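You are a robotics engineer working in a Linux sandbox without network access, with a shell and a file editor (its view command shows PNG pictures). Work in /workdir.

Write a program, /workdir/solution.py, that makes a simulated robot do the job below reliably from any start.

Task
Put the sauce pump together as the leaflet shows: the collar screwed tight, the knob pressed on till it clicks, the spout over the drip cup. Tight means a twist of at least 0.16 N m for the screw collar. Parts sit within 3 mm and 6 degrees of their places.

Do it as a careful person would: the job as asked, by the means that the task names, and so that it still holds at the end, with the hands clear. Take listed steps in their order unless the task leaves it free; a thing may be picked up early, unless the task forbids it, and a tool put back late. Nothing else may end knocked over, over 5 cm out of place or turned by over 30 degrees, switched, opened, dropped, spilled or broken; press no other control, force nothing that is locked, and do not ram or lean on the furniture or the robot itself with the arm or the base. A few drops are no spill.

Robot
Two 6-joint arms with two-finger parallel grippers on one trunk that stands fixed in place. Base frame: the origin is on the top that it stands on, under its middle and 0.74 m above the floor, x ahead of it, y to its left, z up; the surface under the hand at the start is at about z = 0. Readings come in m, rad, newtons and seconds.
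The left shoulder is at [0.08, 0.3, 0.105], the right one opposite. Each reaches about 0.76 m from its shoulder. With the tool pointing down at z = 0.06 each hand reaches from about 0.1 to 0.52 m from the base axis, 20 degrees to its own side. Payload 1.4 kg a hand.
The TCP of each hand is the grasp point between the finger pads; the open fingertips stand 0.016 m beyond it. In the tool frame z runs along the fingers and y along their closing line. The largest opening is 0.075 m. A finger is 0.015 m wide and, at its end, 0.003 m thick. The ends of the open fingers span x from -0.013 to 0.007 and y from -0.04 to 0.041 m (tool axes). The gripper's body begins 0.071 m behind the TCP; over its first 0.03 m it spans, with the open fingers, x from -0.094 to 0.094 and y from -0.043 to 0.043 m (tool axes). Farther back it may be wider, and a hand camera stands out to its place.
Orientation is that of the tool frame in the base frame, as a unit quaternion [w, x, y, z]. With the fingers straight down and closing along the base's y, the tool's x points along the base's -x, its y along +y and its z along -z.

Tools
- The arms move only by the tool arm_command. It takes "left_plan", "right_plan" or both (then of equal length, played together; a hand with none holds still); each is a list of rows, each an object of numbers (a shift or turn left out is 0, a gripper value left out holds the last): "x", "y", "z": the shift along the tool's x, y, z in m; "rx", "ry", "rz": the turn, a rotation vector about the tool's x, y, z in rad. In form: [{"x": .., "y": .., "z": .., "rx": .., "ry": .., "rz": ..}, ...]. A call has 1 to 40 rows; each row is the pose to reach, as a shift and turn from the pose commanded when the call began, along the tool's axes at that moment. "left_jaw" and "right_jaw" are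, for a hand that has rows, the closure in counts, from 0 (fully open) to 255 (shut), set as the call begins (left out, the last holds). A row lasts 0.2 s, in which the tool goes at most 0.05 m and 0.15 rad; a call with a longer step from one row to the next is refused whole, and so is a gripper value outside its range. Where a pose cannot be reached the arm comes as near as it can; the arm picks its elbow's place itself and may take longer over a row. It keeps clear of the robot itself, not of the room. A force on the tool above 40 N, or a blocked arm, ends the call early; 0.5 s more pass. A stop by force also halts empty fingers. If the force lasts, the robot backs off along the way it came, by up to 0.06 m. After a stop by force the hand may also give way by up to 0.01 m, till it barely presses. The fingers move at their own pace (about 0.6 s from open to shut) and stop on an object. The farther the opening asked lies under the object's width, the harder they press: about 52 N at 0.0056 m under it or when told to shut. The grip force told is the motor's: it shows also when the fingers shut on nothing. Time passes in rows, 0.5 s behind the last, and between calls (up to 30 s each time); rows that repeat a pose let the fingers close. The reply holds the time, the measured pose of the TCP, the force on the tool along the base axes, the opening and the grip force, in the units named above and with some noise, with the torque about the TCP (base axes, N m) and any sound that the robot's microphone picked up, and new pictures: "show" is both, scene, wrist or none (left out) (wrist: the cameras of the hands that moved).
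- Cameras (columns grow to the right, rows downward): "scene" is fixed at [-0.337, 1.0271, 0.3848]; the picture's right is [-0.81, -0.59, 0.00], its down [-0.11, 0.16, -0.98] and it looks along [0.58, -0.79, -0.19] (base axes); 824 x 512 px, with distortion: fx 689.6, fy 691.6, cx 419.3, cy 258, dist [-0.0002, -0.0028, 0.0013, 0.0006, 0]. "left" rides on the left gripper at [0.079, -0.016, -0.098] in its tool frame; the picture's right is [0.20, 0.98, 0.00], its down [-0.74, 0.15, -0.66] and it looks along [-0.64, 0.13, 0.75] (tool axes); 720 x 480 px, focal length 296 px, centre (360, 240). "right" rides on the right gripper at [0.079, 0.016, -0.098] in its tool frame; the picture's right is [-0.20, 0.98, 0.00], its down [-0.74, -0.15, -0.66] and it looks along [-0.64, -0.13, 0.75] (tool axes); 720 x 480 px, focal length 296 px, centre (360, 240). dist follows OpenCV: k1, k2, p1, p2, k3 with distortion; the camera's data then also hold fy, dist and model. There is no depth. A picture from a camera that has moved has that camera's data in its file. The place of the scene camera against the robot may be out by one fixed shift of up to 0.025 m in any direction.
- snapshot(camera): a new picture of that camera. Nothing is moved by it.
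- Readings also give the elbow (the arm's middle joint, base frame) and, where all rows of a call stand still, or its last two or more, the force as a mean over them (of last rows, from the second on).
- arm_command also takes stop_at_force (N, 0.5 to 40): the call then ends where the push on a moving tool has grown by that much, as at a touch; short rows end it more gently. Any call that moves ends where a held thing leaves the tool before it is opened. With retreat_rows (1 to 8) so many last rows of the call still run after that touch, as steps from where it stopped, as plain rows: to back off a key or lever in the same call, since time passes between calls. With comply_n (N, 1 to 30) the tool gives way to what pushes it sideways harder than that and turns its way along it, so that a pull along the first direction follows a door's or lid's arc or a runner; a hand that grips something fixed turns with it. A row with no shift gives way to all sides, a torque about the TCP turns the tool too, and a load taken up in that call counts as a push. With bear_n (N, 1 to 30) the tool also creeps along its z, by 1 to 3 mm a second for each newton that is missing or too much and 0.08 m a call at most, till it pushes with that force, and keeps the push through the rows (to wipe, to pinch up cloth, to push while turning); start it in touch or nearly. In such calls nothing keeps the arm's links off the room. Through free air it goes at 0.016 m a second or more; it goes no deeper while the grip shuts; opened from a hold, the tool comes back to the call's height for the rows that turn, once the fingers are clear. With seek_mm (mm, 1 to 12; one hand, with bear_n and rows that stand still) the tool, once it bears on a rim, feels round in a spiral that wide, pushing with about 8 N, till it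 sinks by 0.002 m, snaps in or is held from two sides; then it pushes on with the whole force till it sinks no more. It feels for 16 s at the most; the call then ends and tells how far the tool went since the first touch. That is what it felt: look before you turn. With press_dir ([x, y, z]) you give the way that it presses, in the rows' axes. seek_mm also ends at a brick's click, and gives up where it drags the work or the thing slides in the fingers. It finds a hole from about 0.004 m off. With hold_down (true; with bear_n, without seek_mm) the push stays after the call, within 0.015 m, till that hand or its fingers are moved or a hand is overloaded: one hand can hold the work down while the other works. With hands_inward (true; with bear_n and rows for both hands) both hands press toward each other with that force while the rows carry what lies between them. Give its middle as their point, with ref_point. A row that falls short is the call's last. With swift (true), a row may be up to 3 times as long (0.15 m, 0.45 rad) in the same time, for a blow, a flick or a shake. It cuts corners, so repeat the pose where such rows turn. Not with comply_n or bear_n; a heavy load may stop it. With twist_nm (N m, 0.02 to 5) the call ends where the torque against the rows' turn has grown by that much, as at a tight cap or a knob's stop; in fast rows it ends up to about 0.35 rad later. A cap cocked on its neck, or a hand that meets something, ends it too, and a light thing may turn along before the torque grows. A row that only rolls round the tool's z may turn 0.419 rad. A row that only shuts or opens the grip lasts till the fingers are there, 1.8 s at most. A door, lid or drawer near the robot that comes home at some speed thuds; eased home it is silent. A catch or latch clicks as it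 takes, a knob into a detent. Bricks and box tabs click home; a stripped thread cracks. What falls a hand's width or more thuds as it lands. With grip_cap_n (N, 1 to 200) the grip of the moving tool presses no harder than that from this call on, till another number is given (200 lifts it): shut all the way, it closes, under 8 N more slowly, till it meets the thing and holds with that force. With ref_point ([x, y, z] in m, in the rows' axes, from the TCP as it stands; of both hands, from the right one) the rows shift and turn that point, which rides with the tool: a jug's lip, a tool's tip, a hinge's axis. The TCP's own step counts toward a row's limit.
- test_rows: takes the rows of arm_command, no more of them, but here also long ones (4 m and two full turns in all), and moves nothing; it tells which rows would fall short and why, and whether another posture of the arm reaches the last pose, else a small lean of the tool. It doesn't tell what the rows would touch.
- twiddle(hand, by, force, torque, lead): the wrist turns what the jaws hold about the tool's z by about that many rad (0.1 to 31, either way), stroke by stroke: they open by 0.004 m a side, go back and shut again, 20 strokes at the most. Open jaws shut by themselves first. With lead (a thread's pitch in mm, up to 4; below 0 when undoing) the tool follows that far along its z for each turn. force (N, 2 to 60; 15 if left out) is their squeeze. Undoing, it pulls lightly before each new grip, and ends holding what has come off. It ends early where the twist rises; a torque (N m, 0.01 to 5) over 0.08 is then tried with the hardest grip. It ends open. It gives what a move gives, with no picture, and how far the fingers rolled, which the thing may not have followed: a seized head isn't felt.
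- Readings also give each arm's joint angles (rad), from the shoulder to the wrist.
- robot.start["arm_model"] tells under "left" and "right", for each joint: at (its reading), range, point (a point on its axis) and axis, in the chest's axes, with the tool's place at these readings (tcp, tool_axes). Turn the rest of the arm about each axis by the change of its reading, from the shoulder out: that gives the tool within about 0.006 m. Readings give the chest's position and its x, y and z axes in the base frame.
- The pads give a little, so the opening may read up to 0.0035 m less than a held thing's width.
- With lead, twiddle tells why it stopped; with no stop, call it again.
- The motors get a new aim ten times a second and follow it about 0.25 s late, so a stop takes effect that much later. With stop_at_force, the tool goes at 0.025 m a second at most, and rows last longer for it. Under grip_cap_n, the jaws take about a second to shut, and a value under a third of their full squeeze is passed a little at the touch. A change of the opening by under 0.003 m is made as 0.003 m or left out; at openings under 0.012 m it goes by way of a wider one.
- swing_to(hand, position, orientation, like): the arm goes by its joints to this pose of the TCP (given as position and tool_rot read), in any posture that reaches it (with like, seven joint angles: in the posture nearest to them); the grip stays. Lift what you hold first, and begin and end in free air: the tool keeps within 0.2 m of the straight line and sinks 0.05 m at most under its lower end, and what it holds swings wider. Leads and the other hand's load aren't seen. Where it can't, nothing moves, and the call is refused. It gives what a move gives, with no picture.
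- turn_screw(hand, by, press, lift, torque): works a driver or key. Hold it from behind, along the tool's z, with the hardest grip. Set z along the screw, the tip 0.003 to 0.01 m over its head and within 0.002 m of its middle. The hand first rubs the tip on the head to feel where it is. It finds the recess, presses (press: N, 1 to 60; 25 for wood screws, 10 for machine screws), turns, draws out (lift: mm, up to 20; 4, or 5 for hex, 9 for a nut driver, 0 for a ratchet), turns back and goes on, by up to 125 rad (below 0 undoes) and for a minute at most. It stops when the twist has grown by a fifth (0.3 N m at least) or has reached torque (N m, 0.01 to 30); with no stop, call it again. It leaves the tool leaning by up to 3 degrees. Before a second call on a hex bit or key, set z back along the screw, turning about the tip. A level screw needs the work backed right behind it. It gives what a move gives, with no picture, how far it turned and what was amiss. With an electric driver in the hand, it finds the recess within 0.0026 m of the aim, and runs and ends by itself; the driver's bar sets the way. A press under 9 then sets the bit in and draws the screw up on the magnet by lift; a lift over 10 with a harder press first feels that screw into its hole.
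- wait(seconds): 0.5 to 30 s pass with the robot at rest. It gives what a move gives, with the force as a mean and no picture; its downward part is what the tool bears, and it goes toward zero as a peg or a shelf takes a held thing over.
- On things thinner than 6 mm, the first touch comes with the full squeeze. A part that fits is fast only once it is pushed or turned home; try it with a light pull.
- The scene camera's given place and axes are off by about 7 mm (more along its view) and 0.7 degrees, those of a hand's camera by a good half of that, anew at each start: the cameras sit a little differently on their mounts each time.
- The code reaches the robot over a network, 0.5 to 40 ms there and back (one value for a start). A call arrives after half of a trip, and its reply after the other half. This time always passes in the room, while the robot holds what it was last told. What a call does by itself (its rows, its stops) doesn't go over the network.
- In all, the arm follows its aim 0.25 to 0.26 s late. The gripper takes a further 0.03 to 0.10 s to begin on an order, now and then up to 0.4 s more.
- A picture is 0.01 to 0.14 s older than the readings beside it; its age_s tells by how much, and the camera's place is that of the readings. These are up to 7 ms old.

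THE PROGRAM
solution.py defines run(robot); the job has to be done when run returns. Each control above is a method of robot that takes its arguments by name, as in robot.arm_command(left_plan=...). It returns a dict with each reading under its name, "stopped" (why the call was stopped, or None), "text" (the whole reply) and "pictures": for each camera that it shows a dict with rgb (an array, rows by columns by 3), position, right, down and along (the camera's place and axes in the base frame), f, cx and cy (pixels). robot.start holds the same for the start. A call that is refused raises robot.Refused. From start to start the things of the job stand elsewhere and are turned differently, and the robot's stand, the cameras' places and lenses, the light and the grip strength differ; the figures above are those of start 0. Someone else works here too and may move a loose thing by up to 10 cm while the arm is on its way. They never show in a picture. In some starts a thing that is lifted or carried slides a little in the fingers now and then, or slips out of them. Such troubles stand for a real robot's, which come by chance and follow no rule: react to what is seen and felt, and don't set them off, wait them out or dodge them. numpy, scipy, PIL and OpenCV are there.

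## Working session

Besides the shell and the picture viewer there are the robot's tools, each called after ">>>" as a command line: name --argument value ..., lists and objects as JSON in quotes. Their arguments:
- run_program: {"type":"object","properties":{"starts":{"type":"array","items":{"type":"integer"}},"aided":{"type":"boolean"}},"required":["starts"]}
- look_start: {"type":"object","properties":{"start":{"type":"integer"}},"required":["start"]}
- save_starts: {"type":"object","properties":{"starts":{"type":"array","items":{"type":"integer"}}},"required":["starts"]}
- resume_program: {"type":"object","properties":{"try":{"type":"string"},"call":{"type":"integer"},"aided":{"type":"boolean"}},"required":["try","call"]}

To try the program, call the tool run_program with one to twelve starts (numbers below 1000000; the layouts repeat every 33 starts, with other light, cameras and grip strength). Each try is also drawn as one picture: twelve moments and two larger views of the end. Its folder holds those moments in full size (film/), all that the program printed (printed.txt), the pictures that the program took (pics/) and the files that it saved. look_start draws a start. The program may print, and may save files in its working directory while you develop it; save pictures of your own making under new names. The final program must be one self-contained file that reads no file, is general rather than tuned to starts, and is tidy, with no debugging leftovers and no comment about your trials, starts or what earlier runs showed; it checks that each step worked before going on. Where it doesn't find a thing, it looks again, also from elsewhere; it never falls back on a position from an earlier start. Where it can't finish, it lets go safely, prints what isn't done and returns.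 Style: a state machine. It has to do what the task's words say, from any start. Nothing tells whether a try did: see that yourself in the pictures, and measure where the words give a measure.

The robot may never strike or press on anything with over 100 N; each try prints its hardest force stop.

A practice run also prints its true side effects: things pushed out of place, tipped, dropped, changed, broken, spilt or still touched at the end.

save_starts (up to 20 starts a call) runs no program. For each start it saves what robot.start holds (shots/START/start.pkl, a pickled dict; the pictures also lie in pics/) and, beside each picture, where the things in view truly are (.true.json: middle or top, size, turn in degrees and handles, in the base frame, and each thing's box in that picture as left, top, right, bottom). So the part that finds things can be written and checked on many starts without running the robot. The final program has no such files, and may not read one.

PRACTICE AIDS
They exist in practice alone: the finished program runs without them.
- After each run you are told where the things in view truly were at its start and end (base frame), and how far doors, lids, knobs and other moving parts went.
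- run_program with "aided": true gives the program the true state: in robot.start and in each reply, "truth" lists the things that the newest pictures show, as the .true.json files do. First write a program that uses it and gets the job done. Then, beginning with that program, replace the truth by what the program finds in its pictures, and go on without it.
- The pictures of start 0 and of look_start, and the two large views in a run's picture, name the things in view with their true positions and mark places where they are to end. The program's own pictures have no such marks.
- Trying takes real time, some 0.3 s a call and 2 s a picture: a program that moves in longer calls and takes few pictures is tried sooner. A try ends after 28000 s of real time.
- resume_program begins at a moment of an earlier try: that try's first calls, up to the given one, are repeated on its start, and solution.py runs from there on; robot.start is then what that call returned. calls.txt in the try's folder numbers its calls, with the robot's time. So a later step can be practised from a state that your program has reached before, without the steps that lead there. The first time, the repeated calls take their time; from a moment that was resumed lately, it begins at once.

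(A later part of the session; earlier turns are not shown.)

```bash
cd /workdir/dev; cat src/a_geometry.py src/b_shape.py src/d_picture.py
```

```text
import itertools

import cv2
import numpy as np
from scipy.spatial import ConvexHull
from scipy.spatial.transform import Rotation

# ---------------------------------------------------------------------------
# Geometry. Poses are 4x4 matrices; a twist is (shift, turn about the origin).
# ---------------------------------------------------------------------------

MM = 0.001
DEG = np.pi / 180
EX, EY, EZ = np.eye(3)


def unit(v):
    return v / (np.linalg.norm(v, axis=-1, keepdims=True) + 1e-12)


def skew(v):
    return np.array([[0, -v[2], v[1]], [v[2], 0, -v[0]], [-v[1], v[0], 0]])


def turn(vector):
    """The rotation matrix of a rotation vector."""
    return cv2.Rodrigues(np.asarray(vector, float))[0]


def turn_vector(matrix):
    return Rotation.from_matrix(matrix).as_rotvec()


def about(axis, angle):
    """Rotation matrices about one axis by an angle or an array of angles."""
    k = skew(axis)
    angle = np.asarray(angle, float)[..., None, None]
    return np.eye(3) + np.sin(angle) * k + (1 - np.cos(angle)) * (k @ k)


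def pose(place=(0, 0, 0), rotation=np.eye(3)):
    place = np.asarray(place, float)
    matrix = np.zeros(np.broadcast_shapes(place.shape[:-1], rotation.shape[:-2]) + (4, 4))
    matrix[..., :3, :3], matrix[..., :3, 3], matrix[..., 3, 3] = rotation, place, 1
    return matrix


def inverse(matrix):
    back = np.swapaxes(matrix[..., :3, :3], -1, -2)
    return pose(-(back @ matrix[..., :3, 3:])[..., 0], back)


def moved(matrix, points):
    """Points (n, 3) carried by one pose or by a stack of poses."""
    return points @ np.swapaxes(matrix[..., :3, :3], -1, -2) + matrix[..., None, :3, 3]


def shifted(matrix, shift):
    return pose(shift) @ matrix


def upright(x, y, z=0.0, yaw=0.0):
    return pose((x, y, z), about(EZ, yaw))


def yaw_of(matrix):
    return np.arctan2(matrix[1, 0], matrix[0, 0])


def wrapped(angle, period=2 * np.pi):
    return (angle + period / 2) % period - period / 2


def nudged(matrix, step):
    """A pose after a small step (shift, turn) along its own axes."""
    return matrix @ pose(step[:3], turn(step[3:]))


def step_between(a, b):
    relative = inverse(a) @ b
    return np.r_[relative[:3, 3], turn_vector(relative[:3, :3])]


def adjoint(matrix):
    """Maps a step along a pose's own axes to a twist in the outer frame."""
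    rotation = matrix[:3, :3]
    return np.block([[rotation, skew(matrix[:3, 3]) @ rotation], [np.zeros((3, 3)), rotation]])


def between(a, b, count):
    """Poses on the straight way from a to b, without a."""
    part = np.arange(1, count + 1)[:, None] / count
    turns = Rotation.from_rotvec(part * step_between(a, b)[3:]).as_matrix()
    return pose(a[:3, 3] + part * (b[:3, 3] - a[:3, 3]), a[:3, :3] @ turns)


# ---------------------------------------------------------------------------
# Kinematics of the two arms, which mirror each other.
# ---------------------------------------------------------------------------

SIDES = {"left": 1, "right": -1}
JOINT_LOW = np.array([-2.583, -1.536, 0.035, -1.536, 0.035, -2.059])
JOINT_HIGH = np.array([3.019, 2.059, 3.054, 1.536, 3.107, 2.059])
JOINT_SQUARE = np.array([0, 0, np.pi / 2, 0, np.pi / 2, 0])
TOOL_DOWN = np.diag([-1.0, 1.0, -1.0])


def tool_rotation(heading, tilt):
    """The tool pointing down, leant by tilt toward heading, with level fingers."""
    return about(EZ, heading) @ about(EY, -np.asarray(tilt)) @ TOOL_DOWN


class Chain:
    """One arm, described in the posture with the upper arm up and the rest level."""

    def __init__(self, side):
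        self.sign = s = SIDES[side]
        self.root = np.array([0.06, 0.3 * s, 0.105])
        self.points = self.root + np.array([[0, 0, 0], [0.02, 0, 0], [0.02, 0, 0.264], [0.265, 0, 0.324],
                                            [0.339, 0, 0.324], [0.339, 0, 0.324]])
        self.axes = np.array([-s * EZ, EY, EY, EY, s * EZ, -s * EX])
        self.tool = pose(self.root + [0.5053, 0, 0.28], about(EY, np.pi / 2))
        along = unit(np.array([-0.6436, 0.1334 * s, 0.7536]))
        right = unit(np.array([0.203 * s, 0.9792, 0.0]))
        self.camera = pose((0.079, -0.016 * s, -0.098), np.c_[right, unit(np.cross(along, right)), along])
        self.camera[:3, :3] = turn(turn_vector(self.camera[:3, :3]))

    def links(self, q):
        """How each link has moved from the square posture, for joint angles (..., 6)."""
        links, total = [], np.eye(4)
        for i, (point, axis) in enumerate(zip(self.points, self.axes)):
            rotation = about(axis, q[..., i] - JOINT_SQUARE[i])
            total = total @ pose(point - rotation @ point, rotation)
            links.append(total)
        return links

    def forward(self, q):
        return self.links(q)[-1] @ self.tool

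    def twists(self, q):
        """The twist that each joint gives the tool, as columns."""
        columns = []
        for link, point, axis in zip(self.links(q), self.points, self.axes):
            way = link[:3, :3] @ axis
            columns.append(np.r_[skew(link[:3, :3] @ point + link[:3, 3]) @ way, way])
        return np.array(columns).T

    def joints(self, tool):
        """Joint angles for tool poses (..., 4, 4); not-a-number beyond the arm's length."""
        rotation = tool[..., :3, :3]
        wrist = tool[..., :3, 3] - 0.044 * rotation[..., 0] - 0.1663 * rotation[..., 2] - self.root
        swing = np.arctan2(wrist[..., 1], wrist[..., 0])
        local = about(EZ, -swing) @ rotation
        yaw = np.arcsin(np.clip(local[..., 1, 2], -1, 1))
        pitch = wrapped(np.arctan2(-local[..., 2, 2], local[..., 0, 2]) - np.pi / 2) + np.pi / 2
        rest = about(EZ, -yaw) @ about(EY, -pitch) @ local
        roll = np.arctan2(rest[..., 2, 1], rest[..., 1, 1])
        out = np.hypot(wrist[..., 0], wrist[..., 1]) - 0.02 - 0.074 * np.cos(pitch)
        up = wrist[..., 2] + 0.074 * np.sin(pitch)
        upper, fore = 0.264, np.hypot(0.245, 0.06)
        cosine = (out ** 2 + up ** 2 - upper ** 2 - fore ** 2) / (2 * upper * fore)
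        bend = np.arccos(np.where(np.abs(cosine) <= 1, cosine, np.nan))
        shoulder = np.arctan2(out, up) - np.arctan2(fore * np.sin(bend), upper + fore * np.cos(bend))
        elbow = bend + np.arctan2(0.06, 0.245)
        return np.stack([-self.sign * swing, shoulder, elbow, pitch - shoulder - elbow + np.pi / 2,
                         np.pi / 2 + self.sign * yaw, -self.sign * roll], -1)


def joint_room(q):
    """How far the joint that is nearest to its end is from it; below zero if out of reach."""
    return np.nan_to_num(np.minimum(q - JOINT_LOW, JOINT_HIGH - q).min(-1), nan=-1.0)


CHAINS = {side: Chain(side) for side in SIDES}


# ---------------------------------------------------------------------------
# Shapes: convex solids (for hiding and for clearance) and edges (for fitting).
# ---------------------------------------------------------------------------

class Shape:
    """A rigid body. It is drawn in millimetres and answers in metres."""

    def __init__(self):
        self._solids, self._edges, self._corners = [], [], []

    def solid(self, corners, sign=1):
        """The convex hull of some corners; with sign -1 it is a hole in the other solids."""
        corners = np.asarray(corners, float) * MM
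        planes = ConvexHull(corners).equations
        planes = planes[np.unique(planes.round(6) + 0.0, axis=0, return_index=True)[1]]
        self._solids.append((planes, sign))
        self._corners.append(corners)

    def edge(self, points, tangents, radius=0.0, slack=0.6):
        """Edge points. With a radius they are the axis of a rod, whose two outlines are the edges."""
        for signed in ((radius, -radius) if radius else (0.0,)):
            extra = np.tile([signed * MM, slack * MM, len(self._edges)], (len(points), 1))
            self._edges.append(np.c_[np.asarray(points) * MM, unit(np.asarray(tangents, float)), extra])

    def line(self, a, b, radius=0.0, trim=1.0, slack=0.6):
        a, b = np.array(a, float), np.array(b, float)
        length = np.linalg.norm(b - a)
        count = int(length / 1.5 + 0.37)
        if count:
            part = (trim + (np.arange(count) + 0.5) / count * (length - 2 * trim)) / length
            self.edge(a + part[:, None] * (b - a), np.tile(b - a, (count, 1)), radius, slack)

    def circle(self, radius, z, x=0.0, y=0.0, slack=0.6):
        angle = np.linspace(0, 2 * np.pi, int(radius * 4.2 + 0.37), endpoint=False)
        cos, sin = np.cos(angle), np.sin(angle)
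        self.edge(np.c_[x + radius * cos, y + radius * sin, z + 0 * cos], np.c_[-sin, cos, 0 * cos], slack=slack)

    def rectangle(self, width, length, z, y=0.0, trim=1.0, slack=0.6):
        corners = [(i * width / 2, y + j * length / 2, z) for i, j in ((-1, -1), (1, -1), (1, 1), (-1, 1))]
        for a, b in zip(corners, corners[1:] + corners[:1]):
            self.line(a, b, trim=trim, slack=slack)

    def box(self, width, length, low, high, y=0.0, sign=1, corner=0.0, edges="low high side"):
        """An upright box, its four upright edges rounded by corner."""
        signs = list(itertools.product((-1, 1), repeat=2))
        outline = [(i * (width / 2 - a), y + j * (length / 2 - b))
                   for i, j in signs for a, b in ((corner, 0), (0, corner))]
        self.solid([(*point, z) for point in outline for z in (low, high)], sign)
        for name, z in (("low", low), ("high", high)):
            if name in edges:
                self.rectangle(width, length, z, y, trim=corner + 1)
        if "side" in edges:
            for i, j in signs:
                x0, y0 = i * (width / 2 - corner), y + j * (length / 2 - corner)
                self.line((x0, y0, low), (x0, y0, high), radius=corner)

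    def cylinder(self, radius, low, high, x=0.0, y=0.0, sign=1, edges="low high side"):
        """An upright cylinder or, with sign -1, a bore."""
        angle = np.arange(16) * np.pi / 8
        reach = radius if sign > 0 else radius / np.cos(np.pi / 16)
        self.solid([(x + reach * np.cos(a), y + reach * np.sin(a), z) for a in angle for z in (low, high)], sign)
        for name, z in (("low", low), ("high", high)):
            if name in edges:
                self.circle(radius, z, x, y)
        if "side" in edges and sign > 0:
            self.line((x, y, low), (x, y, high), radius=radius, trim=0.5)

    def pipe(self, path, radius):
        """A round pipe along a path in the plane x = 0."""
        path = np.array(path, float)
        angle = np.arange(8) * np.pi / 4
        for a, b in zip(path, path[1:]):
            ring = 0.95 * radius * (np.outer(np.cos(angle), EX) + np.outer(np.sin(angle), np.cross(unit(b - a), EX)))
            self.solid(np.r_[a + ring, b + ring])
            self.line(a, b, radius=radius, trim=0.0, slack=1.5)

    def done(self):
        self.planes = np.concatenate([planes for planes, _ in self._solids])
        self.firsts = np.cumsum([0] + [len(planes) for planes, _ in self._solids[:-1]])
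        self.signs = np.array([sign for _, sign in self._solids])
        table = np.concatenate(self._edges) if self._edges else np.zeros((0, 9))
        self.points, self.tangents = table[:, :3], table[:, 3:6]
        self.radii, self.slacks, self.runs = table[:, 6], table[:, 7], table[:, 8]
        corners = np.concatenate(self._corners)
        self.low, self.high = corners.min(0), corners.max(0)
        self.middle = (self.low + self.high) / 2
        self.reach = np.linalg.norm(corners - self.middle, axis=1).max()
        return self

    def outline(self, eye):
        """The edge points as seen from eye, in the shape's frame."""
        sight = eye - self.points
        sight -= (sight * self.tangents).sum(1, keepdims=True) * self.tangents
        distance = np.linalg.norm(sight, axis=1, keepdims=True) + 1e-9
        lean = np.clip(np.abs(self.radii[:, None]) / distance, 0, 1)
        aside = np.cross(self.tangents, sight / distance) * np.sqrt(1 - lean ** 2)
        return self.points + self.radii[:, None] * aside + np.abs(self.radii[:, None]) * lean * sight / distance

    def material(self, points, eye):
        """How much material lies between each point and the eye."""
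        way = eye - points
        rate = way @ self.planes[:, :3].T
        rate[rate == 0] = 1e-12
        cross = -(points @ self.planes[:, :3].T + self.planes[:, 3]) / rate
        enter = np.maximum.reduceat(np.where(rate < 0, cross, 0), self.firsts, axis=1).clip(0, 1)
        leave = np.minimum.reduceat(np.where(rate > 0, cross, 1), self.firsts, axis=1).clip(0, 1)
        return np.maximum(leave - enter, 0) @ self.signs * np.linalg.norm(way, axis=1)

    def distance(self, points):
        """A lower bound of each point's distance from the shape, its holes taken as filled."""
        each = np.maximum.reduceat(points @ self.planes[:, :3].T + self.planes[:, 3], self.firsts, axis=1)
        return each[:, self.signs > 0].min(1)


# ---------------------------------------------------------------------------
# Pictures and the edges in them.
# ---------------------------------------------------------------------------

OPPONENTS = np.array([[0.3, 0.5, 0.2], [1.2, 0.6, -1.8], [1.2, -1.2, 0.0]], np.float32)
BINS = 8


def sample(image, places):
    """The image at places (n, m, 2), interpolated."""
    return cv2.remap(image, places.astype(np.float32), None, cv2.INTER_LINEAR, borderMode=cv2.BORDER_REPLICATE)


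class Picture:
    """One picture of a hand camera, with its gradients in units of its own grain."""

    def __init__(self, data):
        self.rgb = np.ascontiguousarray(data["rgb"][..., :3])
        self.focal = float(data["f"])
        self.centre = np.array([data["cx"], data["cy"]], float) - 0.5
        self.size = np.array(self.rgb.shape[1::-1])
        level = float(np.median(self.rgb[::4, ::4][:45]))
        tones = cv2.transform(np.log(self.rgb.astype(np.float32) + max(0.6 * level, 20)), OPPONENTS)
        fine = np.dstack([cv2.GaussianBlur(tones[..., c], (0, 0), blur) for c, blur in enumerate((0.6, 1.0, 1.0))])
        fine -= cv2.GaussianBlur(tones, (0, 0), 3.5)
        self.gx = cv2.Scharr(fine, -1, 1, 0, scale=1 / 32)
        self.gy = cv2.Scharr(fine, -1, 0, 1, scale=1 / 32)
        grain = np.percentile(np.abs(self.gx[:180:2, ::3]).reshape(-1, 3), 35, axis=0) * 2.2
        grain = np.maximum(np.maximum(grain, 0.7 * grain[0]), 0.0012).astype(np.float32)
        self.gx /= grain
        self.gy /= grain
        self._chamfer = None

    def project(self, local):
        return local[..., :2] / np.maximum(local[..., 2:], 1e-3) * self.focal + self.centre

    def inside(self, pixels, border=3):
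        return ((pixels >= border) & (pixels <= self.size - 1 - border)).all(-1)

    def peaks(self, pixels, normals, reach):
        """The edges that cross each normal within reach: offsets and beliefs, both (n, m)."""
        offsets = np.arange(-reach - 1, reach + 1.01, 0.5)
        along = normals[:, None, ::-1] * [1, -1]
        places = pixels[:, None] + offsets[:, None] * normals[:, None]
        gx, gy = (sum(sample(g, places + k * along) for k in (-1.3, 0, 1.3)) / 3 for g in (self.gx, self.gy))
        nx, ny = normals.astype(np.float32).T[..., None, None]
        across = np.linalg.norm(gx * nx + gy * ny, axis=2)
        askew = np.linalg.norm(gx * ny - gy * nx, axis=2)
        across = cv2.GaussianBlur(across, (3, 1), 0)
        before, here, after = across[:, :-2], across[:, 1:-1], across[:, 2:]
        strongest = cv2.dilate(across, np.ones((1, 11), np.uint8))[:, 1:-1] + 1e-6
        belief = here ** 4 / (here ** 4 + 3.0 ** 4) * np.minimum(1.6 * here / strongest, 1) ** 2
        belief *= (here > before) & (here >= after) & (askew[:, 1:-1] < 0.55 * here + 0.8)
        refined = 0.25 * (before - after) / np.minimum(before - 2 * here + after, -1e-6)
        best = np.argsort(-belief, axis=1)[:, :max(3, int(reach * 0.7))]
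        return (np.take_along_axis(offsets[1:-1] + refined.clip(-0.5, 0.5), best, 1),
                np.take_along_axis(belief, best, 1))

    def chamfer(self):
        """For each direction of the normal, every pixel's distance to such an edge, in quarter pixels."""
        if self._chamfer is None:
            cos = cv2.GaussianBlur((self.gx ** 2 - self.gy ** 2).sum(2), (0, 0), 0.8)
            sin = cv2.GaussianBlur(2 * (self.gx * self.gy).sum(2), (0, 0), 0.8)
            size, angle = np.sqrt(np.hypot(cos, sin)) * 50, np.arctan2(sin, cos) / 2
            dx, dy = (np.clip(size * f(angle), -3e4, 3e4).astype(np.int16) for f in (np.cos, np.sin))
            edges = cv2.Canny(dx, dy, 110, 190, L2gradient=True)
            _, labels, stats, _ = cv2.connectedComponentsWithStats(edges)
            rows, columns = np.nonzero((edges > 0) & (stats[labels, cv2.CC_STAT_AREA] >= 6))
            maps = []
            for k in range(BINS):
                near = np.abs(wrapped(angle[rows, columns] - k * np.pi / BINS, np.pi)) < 0.85 * np.pi / BINS
                blank = np.ones(edges.shape, np.uint8)
                blank[rows[near], columns[near]] = 0
                maps.append(cv2.convertScaleAbs(cv2.distanceTransform(blank, cv2.DIST_L2, 3), alpha=4))
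            self._chamfer = np.array(maps)
        return self._chamfer


def direction_bin(normals):
    return np.rint(np.arctan2(normals[..., 1], normals[..., 0]) / np.pi * BINS).astype(int) % BINS
```

```bash
cd /workdir/dev; cat base0.py expl.py pics.py dims.py; cat ../solution.py
```

```text
import numpy as np, time, pickle, cv2
from scipy.spatial.transform import Rotation as Rot
np.set_printoptions(precision=4,suppress=True,linewidth=160)
def q2R(q): return Rot.from_quat([q[1],q[2],q[3],q[0]]).as_matrix()
def R2q(R):
    q=Rot.from_matrix(R).as_quat(); return [float(q[3]),float(q[0]),float(q[1]),float(q[2])]
def rv(w): return cv2.Rodrigues(np.asarray(w,float))[0]
def logR(R): return Rot.from_matrix(R).as_rotvec()
def T_(R=None,p=None):
    T=np.eye(4)
    if R is not None: T[:3,:3]=R
    if p is not None: T[:3,3]=p
    return T
def inv(T): return T_(T[:3,:3].T,-T[:3,:3].T@T[:3,3])
SG={'left':1,'right':-1}
LO=np.array([-2.583,-1.5358,0.035,-1.5358,0.035,-2.059]);HI=np.array([3.019,2.059,3.054,1.5358,3.106,2.059])
Q0=np.array([0,0,np.pi/2,0,np.pi/2,0])
def geom(side):
    s=SG[side];y=.3*s
    P=np.array([[.06,y,.064],[.08,y,.105],[.08,y,.369],[.325,y,.429],[.399,y,.429],[.4343,y,.429]])
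    A=np.array([[0,0,-s],[0,1,0],[0,1,0],[0,1,0],[0,0,s],[-s,0,0]],float)
    return P,A,T_(np.array([[0,0,1],[0,1,0],[-1,0,0]],float),[.5653,y,.385])
def fk(side,q,full=False):
    P,A,M=geom(side);T=np.eye(4);Ps=[];As=[];Ts=[]
    for i in range(6):
        Ps.append(T[:3,:3]@P[i]+T[:3,3]);As.append(T[:3,:3]@A[i])
        r=rv(A[i]*(q[i]-Q0[i]));T=T@T_(r,P[i]-r@P[i]);Ts.append(T)
    if full: return T@M,np.array(Ps),np.array(As),Ts
    return T@M
def jac(side,q):
    T,P,A,_=fk(side,q,True)
    return np.vstack([np.cross(A,T[:3,3]-P).T,A.T])
def ik(side,T):
    s=SG[side];R=T[:3,:3];W=T[:3,3]-.044*R[:,0]-.1663*R[:,2]-[.06,.3*s,.105]
    a=np.arctan2(W[1],W[0]);Rl=rv([0,0,-a])@R;z=Rl[:,2]
    yaw=np.arcsin(np.clip(z[1],-1,1));pitch=np.arctan2(-z[2],z[0])
    if pitch<-np.pi/2: pitch+=2*np.pi
    Rr=(rv([0,pitch,0])@rv([0,0,yaw])).T@Rl
    roll=np.arctan2(Rr[2,1],Rr[1,1])
    u=np.hypot(W[0],W[1])-.02-.074*np.cos(pitch);v=W[2]+.074*np.sin(pitch)
    l1=.264;l2=np.hypot(.245,.06);d=np.hypot(u,v)
    c=(d*d-l1*l1-l2*l2)/(2*l1*l2)
    if abs(c)>1: return None
    e=np.arccos(c);q2=np.arctan2(u,v)-np.arctan2(l2*np.sin(e),l1+l2*np.cos(e))
    q3=e+np.arctan2(.06,.245)
    return np.array([-s*a,q2,q3,pitch-q2-q3+np.pi/2,np.pi/2+s*yaw,-s*roll])
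def ok(q,m=0.02): return q is not None and (q>LO+m).all() and (q<HI-m).all()
DOWN=np.diag([-1.,1,-1])
def ori(yaw,tilt): return rv([0,0,np.radians(yaw)])@rv([0,-np.radians(tilt),0])@DOWN
CAM={'left':T_(np.array([[.20,.98,0],[-.74,.15,-.66],[-.64,.13,.75]]).T,[.079,-.016,-.098]),
     'right':T_(np.array([[-.20,.98,0],[-.74,-.15,-.66],[-.64,-.13,.75]]).T,[.079,.016,-.098])}
for _T in CAM.values():
    _u,_,_v=np.linalg.svd(_T[:3,:3]);_T[:3,:3]=_u@_v
class Bot:
    def __init__(s,robot):
        s.r=robot;s.st=robot.start;s.log=[('start',{},robot.start)]
        s.cmd={h:s.pose(h) for h in SG}
    def call(s,name,**k):
        r=getattr(s.r,name)(**k);s.log.append((name,dict(k,cmd={h:s.cmd[h].copy() for h in SG}),r))
        if 'left_position' in r: s.st=r
        return r
    def pose(s,h): return T_(q2R(s.st[h+'_tool_rot']),s.st[h+'_position'])
    def q(s,h): return np.delete(np.array(s.st[h+'_joint angles']),2)
    def swing(s,h,T):
        s.cmd[h]=T.copy()
        return s.call('swing_to',hand=h,position=[float(v) for v in T[:3,3]],orientation=R2q(T[:3,:3]))
    def path(s,h,Ts,**k):
        r=None
        for i in range(0,len(Ts),40):
            C=inv(s.cmd[h]);rows=[]
            for T in Ts[i:i+40]:
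                D=C@T;rows.append(dict(zip(('x','y','z','rx','ry','rz'),map(float,np.r_[D[:3,3],logR(D[:3,:3])]))))
            s.cmd[h]=Ts[i:i+40][-1].copy()
            r=s.call('arm_command',**{h+'_plan':rows},**k)
            if r['stopped'] or 'out of reach' in r['text']:
                print('!!',r['stopped'],[l for l in r['text'].split('\n') if 'reach' in l])
                if r['stopped'] and 'force' in r['stopped'] and 'stop_at_force' not in k: s.save();raise RuntimeError('stop')
                s.call('wait',seconds=.5);s.cmd[h]=s.pose(h)
                if not r['stopped']: s.swing(h,s.pose(h))
                return r
        return r
    def line(s,h,T,v=.04,w=.12,hold=0,**k):
        C=s.cmd[h];d=T[:3,3]-C[:3,3];r=logR(C[:3,:3].T@T[:3,:3])
        n=int(max(np.linalg.norm(d)/v,np.linalg.norm(r)/w))+1
        return s.path(h,[T_(C[:3,:3]@rv(r*f/n),C[:3,3]+d*f/n) for f in range(1,n+1)]+[T]*hold,**k)
    def joints(s,h,q,hold=0,**k):
        q0=ik(h,s.cmd[h]);n=1
        while True:
            Ts=[fk(h,q0+(q-q0)*f/n) for f in range(n+1)]
            if all(np.linalg.norm(a[:3,3]-b[:3,3])<.045 and np.linalg.norm(logR(a[:3,:3].T@b[:3,:3]))<.14 for a,b in zip(Ts,Ts[1:])): break
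            n+=1
        return s.path(h,Ts[1:]+Ts[-1:]*hold,**k)
    def save(s,name='log.pkl'): pickle.dump(s.log,open(name,'wb'))
from base0 import *
import json
def handpts(h):
    P=[]
    for s in (1,-1):
        for f in np.linspace(0,1,6):
            z=.016-.08*f
            for x in (-.013-.08*f*f,.007+.015*f):
                for y in (.036,.042+.04*f): P.append([x,s*y,z])
    for x in (-.09,-.045,0):
        for y in (-.045,0,.045):
            for z in (-.07,-.1,-.15,-.2): P.append([x,y,z])
    for d in np.eye(3):
        P+= [CAM[h][:3,3]+.025*d,CAM[h][:3,3]-.025*d]
    P+=[[-.12,0,-.14],[-.12,0,-.2]]
    return np.array(P)
def clear(h,T,things):
    P=handpts(h)@T[:3,:3].T+T[:3,3];d=P[:,2].min()
    for t in things:
        L=(P-t['centre'])@rv([0,0,np.radians(t['yaw'])]);e=np.abs(L)-np.array(t['size'])/2
        dd=np.linalg.norm(np.maximum(e,0),axis=1)+np.minimum(e.max(1),0)
        if t['name']=='leaflet':
            n=np.array([0,-.265,.17]);n/=np.linalg.norm(n)
            dd=np.maximum(dd,(L-[0,-.0965,-.133])@n)
        d=min(d,dd.min())
    return min(d,(np.hypot(P[:,0],P[:,1])-.06).min(),(np.hypot(P[:,0]-.06,P[:,1]-.3*SG[h])-.075).min())
def view(h,P,dist,yaw,tilt,pix=(360,110),side=0):
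    R=ori(yaw,tilt)@rv([np.radians(side),0,0]);ray=np.array([(pix[0]-360)/295.5,(pix[1]-240)/295.5,1]);ray/=np.linalg.norm(ray)
    return T_(R,np.array(P)-R@(CAM[h][:3,3]+CAM[h][:3,:3]@ray*dist))
def high(h,q,things):
    a=-SG[h]*q[0];return ik(h,T_(ori(np.degrees(a),30),[.06+.27*np.cos(a),.3*SG[h]+.27*np.sin(a),.28]))
def free(h,qa,qb,things,m=.02):
    n=int(np.abs(qa-qb).max()/.05)+2
    return all(clear(h,fk(h,qa+(qb-qa)*f),things)>m for f in np.linspace(0,1,n)[1:])
def goto(b,h,T,things,**k):
    q=ik(h,T);q0=ik(h,b.cmd[h])
    for way in ([],[high(h,q0,things)],[high(h,q,things)],[high(h,q0,things),high(h,q,things)]):
        qs=[q0]+way+[q]
        if all(free(h,a,c,things) for a,c in zip(qs,qs[1:])):
            for w in way:
                if 'out of reach' in b.joints(h,w)['text']: return False
            return 'out of reach' not in b.joints(h,q,hold=4,**k)['text']
    return False
def rise(b,h):
    T=b.pose(h);yaw=np.degrees(np.arctan2(-T[1,0],-T[0,0]))
    b.swing(h,T_(ori(yaw,8),T[:3,3]+[0,0,.05]))
    b.line(h,T_(ori(yaw,25),T[:3,3]+[0,0,.12]))
def park(b,h,things):
    a=SG[h]*np.radians(50);goto(b,h,T_(ori(np.degrees(a),30),[.06+.25*np.cos(a),.3*SG[h]+.25*np.sin(a),.27]),things)
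from base0 import *
def load(run):
    L=pickle.load(open(f'/workdir/runs/{run}/log.pkl','rb'));out=[];st=L[0][2]
    for n,k,r in L:
        if 'left_position' in r: st=r
        if n=='snapshot':
            h=k['camera'];p=r['pictures'][h]
            out.append(dict(h=h,what=k.get('what'),rgb=p['rgb'],C=T_(np.array([p['right'],p['down'],p['along']]).T,p['position']),st=st,cmd=k['cmd'],truth=r.get('truth'),p=p))
    return out
def proj(C,P):
    L=(np.asarray(P)-C[:3,3])@C[:3,:3];return L[...,:2]/L[...,2:]*295.5+[360,240]
def crop(rgb,c,r,size,g=.7):
    k=size/(2*r);M=np.array([[-k,0,size/2+k*c[0]],[0,-k,size/2+k*c[1]]])
    im=cv2.warpAffine(rgb[...,::-1],M,(size,size),flags=cv2.INTER_CUBIC)
    return ((im/255.)**g*255).astype(np.uint8)
def grid(ims,n):
    while len(ims)%n: ims.append(np.zeros_like(ims[0]))
    return np.vstack([np.hstack(ims[i:i+n]) for i in range(0,len(ims),n)])
D0=dict(
base=dict(w=110,l=210,t=12,jy=30.5,jw=67,jl=129,jiw=61,jil=123,jh=37,cy=-65,cw=67,cl=59,ciw=61,cil=53,ch=18),
jar=dict(w=58,l=120,h=100,iw=53,il=115,c=4,f=3),
cup=dict(w=58,l=50,h=20,iw=53,il=45,c=4,f=3),
lid=dict(w=58,l=120,h=14,p=8,pw=50,pl=112,by=28,bw=34,sy=-30,sw=18),
barrel=dict(r=16,k0=74,kw=32,f0=86,f1=92,fr=24,nr=16.5,h=104,br=13),
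ball=dict(r=8),
plunger=dict(pr=12,ph=13,r=4.5,h=85),
ring=dict(r=13,h=14,br=5.5),
collar=dict(r=21,h=18,br=5.5),
knob=dict(r=20,h=28,h1=26,h0=16,sr=11),
holder=dict(w=200,l=70,t=8,sx=75,sr=9,sh=58,px=0,pr=5,ph=22,bx=-70,brr=6,bh=13),
spout=dict(r=5.5,k0=75,kw=16,f0=85,f1=90,fw=26,top=134,out=68,end=108,b=12,pr=6))
def build(name,D,Shape,np):
    class O: pass
    d=O();d.__dict__.update(D);s=Shape()
    if name=='base':
        s.box(d.w,d.l,0,d.t)
        s.box(d.jw,d.jl,d.t,d.jh,d.jy);s.box(d.jiw,d.jil,d.t,d.jh,d.jy,-1)
        s.box(d.cw,d.cl,d.t,d.ch,d.cy);s.box(d.ciw,d.cil,d.t,d.ch,d.cy,-1)
    if name in('jar','cup'):
        s.box(d.w,d.l,0,d.h,corner=d.c);s.box(d.iw,d.il,d.f,d.h,sign=-1,corner=1.5,edges='high')
    if name=='lid':
        s.box(d.w,d.l,d.p,d.h);s.box(d.pw,d.pl,0,d.p,edges='low side')
        s.box(d.bw,d.bw,0,d.h,d.by,-1,edges='low high');s.box(d.sw,d.sw,0,d.h,d.sy,-1,edges='low high')
    if name=='barrel':
        s.cylinder(d.r,0,d.k0,edges='low side');s.box(d.kw,d.kw,d.k0,d.f0,edges='low side');s.cylinder(d.fr,d.f0,d.f1);s.cylinder(d.nr,d.f1,d.h);s.cylinder(d.br,8,d.h,sign=-1,edges='high')
    if name=='ball':
        a=np.arange(20);z=(a+.5)/20;t=np.c_[np.sqrt(1-z*z)*np.cos(2.4*a),np.sqrt(1-z*z)*np.sin(2.4*a),z]
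        s.solid(np.r_[t,-t]*d.r*.98+[0,0,8]);s.edge(np.tile([0,0,8.],(20,1)),t,d.r)
    if name=='plunger':
        s.cylinder(d.pr,0,d.ph);s.cylinder(d.r,d.ph,d.h)
    if name in('ring','collar'):
        s.cylinder(d.r,0,d.h);s.cylinder(d.br,0,d.h,sign=-1,edges='high')
    if name=='knob':
        s.cylinder(d.sr,0,d.h0,edges='low side');s.cylinder(d.r,d.h0,d.h1)
    if name=='holder':
        s.box(d.w,d.l,0,d.t);s.cylinder(d.sr,d.t,d.sh,d.sx);s.cylinder(d.pr,d.t,d.ph,d.px);s.cylinder(d.brr,d.t,d.bh,d.bx)
    if name=='spout':
        s.cylinder(d.r,0,d.k0,edges='low side');s.box(d.kw,d.kw,d.k0,d.f0,edges='low side');s.box(d.fw,d.fw,d.f0,d.f1)
        a=np.linspace(0,np.pi/2,4)
        s.pipe([(0,0,d.f1)]+[(0,-d.b+d.b*np.cos(t),d.top-d.b+d.b*np.sin(t)) for t in a]+[(0,-d.out+d.b-d.b*np.sin(t),d.top-d.b+d.b*np.cos(t)) for t in a]+[(0,-d.out,d.end)],d.pr)
        s.circle(d.pr,d.end,0,-d.out)
    return s.done()
import sys;sys.path.insert(0,'/workdir/dev')
from expl import *
def pol(h,az,r,z,tilt,roll=0,side=0):
    s=SG[h];a=np.radians(az*s)
    R=ori(az*s,tilt)@rv([np.radians(side*s),0,0])@rv([0,0,np.radians(roll*s)])
    return T_(R,[.06+r*np.cos(a),.3*s+r*np.sin(a),z])
def run(robot):
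    b=Bot(robot);things=robot.start['truth']
    for h in SG: rise(b,h)
    for h in SG: b.joints(h,ik(h,pol(h,0,.25,.27,28)));b.joints(h,ik(h,pol(h,60,.25,.27,28)))
    def snap(h,what):
        b.call('snapshot',camera=h);b.log[-1][1]['what']=what
    for h in SG:
        for az in (60,35,10,-15,-40,-65,-90):
            b.joints(h,ik(h,pol(h,az,.25,.27,28)),hold=3);snap(h,'fwd')
        for az in (-95,-70,-45,-20,5,30,55):
            b.joints(h,ik(h,pol(h,az,.22,.225,18,-80)),hold=3);snap(h,'roll')
        b.joints(h,ik(h,pol(h,60,.25,.27,28)))
    for h in SG:
        o='left' if h=='right' else 'right'
        b.joints(h,ik(h,pol(h,40,.25,.21,14)),hold=3)
        for j in (0,85,170,255,0):
            b.line(h,b.cmd[h],hold=6,**{h+'_jaw':j});snap(h,'jaw')
        b.joints(h,ik(h,pol(h,60,.25,.27,28)))
    # mutual views of the left hand
    b.joints('left',ik('left',pol('left',0,.25,.27,28)));b.joints('right',ik('right',pol('right',0,.25,.27,28)))
    b.joints('left',ik('left',pol('left',-50,.27,.29,35)))
    V=pol('right',-62,.2,.31,50)
    print(ik('right',V));b.joints('right',ik('right',V),hold=3)
    for args in ((-50,.27,.29,35,0),(-50,.27,.29,35,60),(-50,.27,.29,35,-60),(-40,.27,.29,35,-105),(-45,.27,.29,35,105),(-45,.29,.3,60,0),(-45,.29,.3,60,-90)):
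        q=ik('left',pol('left',*args));print(args,q)
        if ok(q): b.joints('left',q,hold=4);snap('right','hand')
    b.save()
```

View /workdir/start0/pics/000_scene.png

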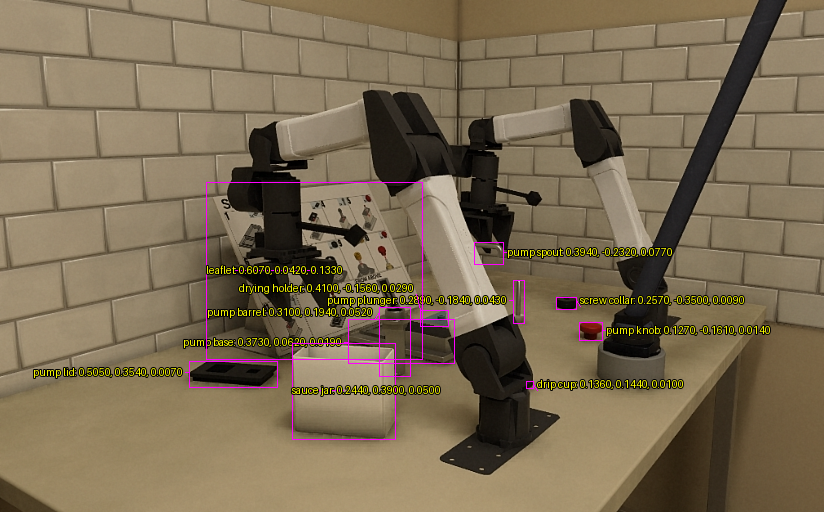

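```bash
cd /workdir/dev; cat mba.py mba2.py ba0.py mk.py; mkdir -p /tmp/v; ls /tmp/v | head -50
```

```text
# batch fit of cameras, object poses and dimensions
import sys,json,pickle,copy
import pics,ba0
from sol import *
from dims import *
import scipy.sparse as sp
np.set_printoptions(precision=2,suppress=True,linewidth=170)
def truth(start):
    out={}
    for t in json.load(open(f'/workdir/shots/{start}/pics/000_scene.true.json'))['things']:
        n=t['name'].split()[-1];c=t['centre']
        out[n]=upright(c[0],c[1],0,t['yaw']*DEG)
    h=out['holder'];s=out['spout'];p=moved(h,np.array([[.075,0,.008]]))[0]
    out['spout']=upright(*p,yaw_of(s))
    return out
def seen(pic,C,name,S,O,mask,space=2.5):
    s=S[name];eye=moved(inverse(O[name]),C[None,:3,3])[0];P=s.outline(eye);X=moved(O[name],P);L=moved(inverse(C),X);uv=pic.project(L)
    k=np.nonzero((L[:,2]>.04)&pic.inside(uv,6))[0]
    k=k[mask[uv[k,1].astype(int),uv[k,0].astype(int)]==0]
    if not len(k): return None
    m=sum(S[n].material(moved(inverse(O[n]),X[k]),moved(inverse(O[n]),C[None,:3,3])[0]) for n in S)
    k=k[m<s.slacks[k]]
    t=s.tangents[k]@(C[:3,:3].T@O[name][:3,:3]).T;L=L[k]
    tt=t[:,:2]-L[:,:2]/L[:,2:]*t[:,2:];n=unit(tt[:,::-1]*[1,-1])
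    key=np.c_[(uv[k]/space).astype(int),s.runs[k]];u=np.unique(key,axis=0,return_index=True)[1];k,n,L=k[u],n[u],L[u]
    if len(k)<4: return None
    g=np.c_[n,-(n*L[:,:2]).sum(1)/L[:,2]]*pic.focal/L[:,2:]@C[:3,:3].T
    return dict(k=k,uv=uv[k],n=n,X=X[k],g=g,J=np.c_[g,np.cross(X[k],g)],eye=eye,P=P[k],depth=L[:,2])
def crowd(v):
    d=v['uv'][:,None]-v['uv'][None];a=np.abs((d*v['n'][:,None]).sum(2));b=np.linalg.norm(d,axis=2)
    return ((a>.5)&(a<2.5)&(b<3.2)&(np.abs(v['n']@v['n'].T)>.9)).any(1)
def draw(a,S,O,k=2,c=None,r=None):
    im=((a['rgb'][...,::-1]/255.)**.7*255).astype(np.uint8);im=cv2.resize(im,None,fx=k,fy=k,interpolation=cv2.INTER_CUBIC)
    for n in S:
        v=seen(a['pic'],a['T'],n,S,O,a['mask'],4)
        if v:
            for p in v['uv']: cv2.circle(im,tuple(((p+.5)*k*4-2).astype(int)),3,(0,255,0),-1,cv2.LINE_AA,2)
    return im[::-1,::-1]
def coarse(a,S,O,sig):
    V=[v for v in (seen(a['pic'],a['T'],n,S,O,a['mask'],5) for n in S) if v]
    if not V: return
    X=np.concatenate([v['X'] for v in V]);b=direction_bin(np.concatenate([v['n'] for v in V]));ch=a['pic'].chamfer();rng=np.random.default_rng(0)
    mu=np.zeros(6);Lc=np.diag(sig)
    for w in (5,4,3,2.5,2,1.5,1.5):
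        d=mu+rng.normal(size=(500,6))@Lc.T
        T=a['T']@pose(d[:,:3],Rotation.from_rotvec(d[:,3:]).as_matrix());uv=np.rint(a['pic'].project(moved(inverse(T),X))).astype(int).clip(0,[719,479])
        sc=np.exp(-(ch[b,uv[...,1],uv[...,0]]/4/w)**2/2).mean(1)-.002*((d/sig)**2).sum(1)
        e=d[np.argsort(-sc)[:30]];mu=e.mean(0);Lc=np.linalg.cholesky(np.cov(e.T)*1.3+np.diag(sig*.02)**2)
    a['T']=nudged(a['T'],mu)
def solve(A,D,O,O0,sigmas,free,dsig=2.,D0=None):
    names=list(O);keys=[(n,k) for n in names if n in D for k in D[n] if free(n,k)]
    nc=6*len(A);no=6*len(names);N=nc+no+len(keys)
    for sg in sigmas:
        S={n:build(n,D[n],Shape,np) for n in names};dS={}
        for n,k in keys:
            for e in (.02,-.02):
                s=build(n,{**D[n],k:D[n][k]+e},Shape,np)
                if len(s.points)==len(S[n].points): dS[n,k]=(s,e);break
        H=np.zeros((N,N));g=np.zeros(N);st={n:[] for n in names}
        for i,a in enumerate(A):
            a['n']=0
            for j,n in enumerate(names):
                v=seen(a['pic'],a['T'],n,S,O,a['mask'])
                if not v: continue
                off,bel=a['pic'].peaks(v['uv'],v['n'],max(3,int(3*sg)))
                p=bel*np.exp(-(off/sg)**2/2);w=p.sum(1)/(p.sum(1)+.15);r=(p*off).sum(1)/(p.sum(1)+1e-9);w*=np.where(crowd(v),.1,1)
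                kk=[m for m,key in enumerate(keys) if key[0]==n and key in dS]
                Jd=[(((dS[keys[m]][0].outline(v['eye'])[v['k']]-v['P'])@O[n][:3,:3].T)*v['g']).sum(1)/dS[keys[m]][1] for m in kk]
                J=np.c_[-v['J']@adjoint(a['T']),v['J']@adjoint(O[n])]
                if Jd: J=np.c_[J,np.array(Jd).T]
                ix=np.r_[6*i:6*i+6,nc+6*j:nc+6*j+6,nc+no+np.array(kk,int)]
                H[np.ix_(ix,ix)]+=(J.T*w)@J;g[ix]+=J.T@(w*r);st[n].append((w.sum(),len(w),(w*r*r).sum()));a['n']+=w.sum()
                a['H']=H[6*i:6*i+6,6*i:6*i+6]
        def prior(s,r,sig):
            ix=np.arange(s,s+len(r));H[ix,ix]+=1/np.array(sig)**2;g[ix]+=r/np.array(sig)**2
        for i,a in enumerate(A): prior(6*i,step_between(a['T'],a['T0']),[.01]*3+[.03]*3)
        for j,n in enumerate(names): prior(nc+6*j,step_between(O[n],O0[n]),[.0003,.0003,1e-5,1e-4,1e-4,.005] if n!='spout' else [.002,.002,1e-5,.03,.03,.02])
        for m,(n,k) in enumerate(keys): prior(nc+no+m,np.array([(D0 or D)[n][k]-D[n][k]]),[dsig])
        x=np.linalg.solve(H,g)*1.3
        for i,a in enumerate(A): a['T']=nudged(a['T'],x[6*i:6*i+6])
        for j,n in enumerate(names): O[n]=nudged(O[n],x[nc+6*j:nc+6*j+6])
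        for m,(n,k) in enumerate(keys): D[n][k]+=x[nc+no+m]
    print({n:(round(np.sum(v,0)[0]/np.sum(v,0)[1],2).item(),round((np.sum(v,0)[2]/np.sum(v,0)[0])**.5,2).item()) for n,v in st.items() if v})
    return {n:build(n,D[n],Shape,np) for n in names}
def prep(runs,x):
    A=[a for r in runs for a in pics.load(r) if a['what'] not in('jaw','hand')];M={h:ba0.handmask(A,h) for h in SIDES}
    for a in A:
        a['q']=CHAINS[a['h']].joints(a['C']@inverse(CHAINS[a['h']].camera));a['pic']=Picture(a['p']);a['mask']=M[a['h']]
        a['T']=ba0.cam(a,x[:12] if a['h']=='left' else x[12:]);a['T0']=a['T'].copy()
    return A
if __name__=='__main__':
    A=prep(['007_start10','008_start10'],pickle.load(open('cal_008_start10.pkl','rb')))
    O=truth(10);del O['spring'],O['leaflet'];O0=copy.deepcopy(O);D=copy.deepcopy(D0)
    S={n:build(n,D[n],Shape,np) for n in O}
    for a in A: coarse(a,S,O,np.array([.004]*3+[.012]*3));a['pic']._chamfer=None
    S=solve(A,D,O,O0,(2,2,1.5,1.5),lambda n,k:False)
    pickle.dump(([a['T'] for a in A],O,D),open('mba1.pkl','wb'))
    cv2.imwrite('/tmp/v/a.jpg',pics.grid([draw(A[i],S,O,1.4) for i in (2,29,16,39)],2))
from mba import *
from scipy.optimize import least_squares
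def grav(h,q):
    ch=CHAINS[h];L=ch.links(q);tw=ch.twists(q)
    com=[(1,ch.root+[.02,0,.13],1.2),(2,ch.root+[.14,0,.32],1.0),(3,ch.root+[.32,0,.35],.45),(4,ch.root+[.37,0,.324],.4),(5,ch.root+[.43,0,.32],.7)]
    t=np.zeros(6)
    for k,p,m in com:
        x=moved(L[k],p[None])[0];F=np.array([0,0,-9.8*m]);t[:k+1]+=(np.r_[F,np.cross(x,F)]@tw)[:k+1]
    return t
def model(a,th):
    ch=CHAINS[a['h']];q=a['q']+th[:6]
    if len(th)>12: q=q+th[12:18]*a['tau']
    return nudged(ch.forward(q)@ch.camera,th[6:12])
def fitkin(A,h,n=18,show=False):
    B=[a for a in A if a['h']==h and a['n']>150];sig=np.r_[[.04]*6,[.004]*3,[.008]*3,[.01]*6][:n]
    for a in A: a['tau']=grav(a['h'],a['q'])
    W=[np.linalg.cholesky(np.linalg.inv(np.linalg.inv(a['H']+np.eye(6))+np.diag([.0007]*3+[.002]*3)**2)).T for a in B]
    r=least_squares(lambda th:np.concatenate([w@step_between(a['T'],model(a,th)) for a,w in zip(B,W)]+[th/sig]),np.zeros(n),loss='cauchy',x_scale=sig)
    th=r.x;print(h,'off deg',th[:6]/DEG,'mount',th[6:9]/MM,th[9:12]/DEG,'flex mrad/Nm',th[12:]*1e3,'med',np.median(np.abs(r.fun)))
    if show:
        for a in B:
            d=step_between(model(a,th),a['T']);tw=CHAINS[h].twists(a['q']);dq=np.linalg.solve(tw,adjoint(a['T'])@d)
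            print(a['what'][-6:].ljust(6),int(a['n']),d[:3]/MM,d[3:]/DEG,'dq',dq*1e3,'tau',a['tau'][1:],'lag',1e3*(CHAINS[h].joints(a['cmd'][h])-a['q']).round(3))
    return th
if __name__=='__main__':
    A=prep(['007_start10','008_start10'],pickle.load(open('cal_008_start10.pkl','rb')))
    T,O,D=pickle.load(open('mba1.pkl','rb'));O0=truth(10)
    for a,t in zip(A,T): a['T']=t
    D['lid'].update(by=25,sy=-33,bw=35);D['spout'].update(k0=72,f0=88,f1=92,end=112)
    fixed={('lid','w'),('lid','l'),('lid','h'),('base','w'),('base','l'),('jar','h'),('jar','l'),('barrel','h'),('plunger','h')}
    fr=lambda n,k:(n,k) not in fixed and k not in('c','f')
    solve(A,D,O,O0,(2,1.5,1.2),fr)
    for it in range(2):
        for h in SIDES:
            th=fitkin(A,h)
            for a in A:
                if a['h']==h: a['T0']=model(a,th);a['T']=a['T0'].copy()
        S=solve(A,D,O,O0,(2.5,2,1.5,1.2,1,1,.8,.8),fr)
    for n in D: print(n,{k:round(float(v),1) for k,v in D[n].items()})
    for h in SIDES: fitkin(A,h,12);fitkin(A,h,18,h=='left')
    pickle.dump(([a['T'] for a in A],O,D),open('mba2.pkl','wb'))
    pickle.dump([{k:a[k] for k in a if k in('h','q','T','H','n','what','cmd','st','tau')} for a in A],open('cams10.pkl','wb'))
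from pics import *
from scipy.optimize import least_squares
import sys
def handmask(A,h):
    m=np.max([cv2.GaussianBlur(a['rgb'],(0,0),1).max(2) for a in A if a['h']==h and a['st'][h+'_opening']>.07],0)
    s=np.std([np.log(cv2.GaussianBlur(a['rgb'],(0,0),1).mean(2)+10) for a in A if a['h']==h and a['st'][h+'_opening']>.07],0)
    med=np.percentile([cv2.GaussianBlur(a['rgb'],(0,0),1).mean(2) for a in A if a['h']==h and a['st'][h+'_opening']>.07],75,axis=0)
    m=(med<.55*np.median(med[:150])).astype(np.uint8);return cv2.dilate(m,np.ones((13,13),np.uint8))
def feats(A):
    sift=cv2.SIFT_create(1200,contrastThreshold=.015);M={h:handmask(A,h) for h in SG}
    for a in A:
        a['q']=ik(a['h'],a['C']@inv(CAM[a['h']]))
        g=cv2.cvtColor(a['rgb'],cv2.COLOR_RGB2GRAY);g=cv2.convertScaleAbs(g,alpha=130/np.median(g[:150]))
        k,d=sift.detectAndCompute(g,1-M[a['h']]);a['uv']=np.array([p.pt for p in k]);a['d']=np.sqrt(d/d.sum(1,keepdims=True))
        r=np.c_[(a['uv']-[360,240])/295.5,np.ones(len(k))];a['ray']=r/np.linalg.norm(r,axis=1,keepdims=True)
def epi(Ca,Cb,ra,rb):
    t=Cb[:3,3]-Ca[:3,3];t/=np.linalg.norm(t);a=ra@Ca[:3,:3].T;b=rb@Cb[:3,:3].T
    na=np.cross(t,a);nb=np.cross(t,b)
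    return (na*b).sum(1)/np.sqrt((na*na).sum(1)+(nb*nb).sum(1)+1e-4)*295
def match(A,Cs,gate):
    out=[]
    for i,a in enumerate(A):
        for j,b in enumerate(A[:i]):
            if Cs[i][:3,2]@Cs[j][:3,2]<.4 or np.linalg.norm(Cs[i][:3,3]-Cs[j][:3,3])<.02: continue
            S=a['d']@b['d'].T;k=S.argmax(1);ii=np.arange(len(k));s1=S[ii,k];mut=S.argmax(0)[k]==ii;S[ii,k]=0;s2=S.max(1)
            g=mut&(1-s1<.6*(1-s2))&(s1>.9);ii=ii[g];k=k[g]
            e=epi(Cs[i],Cs[j],a['ray'][ii],b['ray'][k]);g=np.abs(e)<gate
            if g.sum()>=8: out.append((i,j,ii[g],k[g]))
    return out
def cam(a,th): return fk(a['h'],a['q']+th[:6])@CAM[a['h']]@T_(rv(th[9:12]),th[6:9])
SIG=np.r_[[.03]*6,[.003]*3,[.006]*3]
def calib(A,M,x=None,scales=(8,2,.5)):
    x=np.zeros(24) if x is None else x
    def cams(x): return [cam(a,x[:12] if a['h']=='left' else x[12:]) for a in A]
    def res(x):
        C=cams(x);return np.concatenate([epi(C[i],C[j],A[i]['ray'][a],A[j]['ray'][b]) for i,j,a,b in M])
    S=np.r_[SIG,SIG]
    for s in scales:
        for it in range(5):
            r=res(x);J=np.array([(res(x+1e-5*e)-r)/1e-5 for e in np.eye(24)]).T
            w=1/(1+(r/s)**2)**2/s**2/10;H=(J.T*w)@J+np.diag(S**-2);x=x-np.linalg.solve(H,J.T@(w*r)+x/S**2)
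    return x,cams(x),res(x),np.sqrt(np.diag(np.linalg.inv(H)))
if __name__=='__main__':
  for run in sys.argv[1:]:
    A=[a for a in load(run) if a['what'] in('fwd','roll')]
    t=time.time();feats(A);print(time.time()-t);M=match(A,[a['C'] for a in A],35);print(time.time()-t,len(M),sum(len(m[2]) for m in M))
    x,C,r,sd=calib(A,M);print(time.time()-t,np.percentile(np.abs(r),[25,50,75,90]))
    for k in (0,12): print(np.degrees(x[k:k+6]),x[k+6:k+9]*1e3,np.degrees(x[k+9:k+12]));print('  sd',np.degrees(sd[k:k+6]),sd[k+6:k+9]*1e3,np.degrees(sd[k+9:k+12]))
    pickle.dump(x,open(f'cal_{run}.pkl','wb'))
import glob,re
src=''.join(open(f).read() for f in sorted(glob.glob('/workdir/dev/src/*.py')))
open('/workdir/dev/sol.py','w').write(src)
a.jpg
a.png
b.jpg
l0.png
l1.png
m0.jpg
m1.jpg
```

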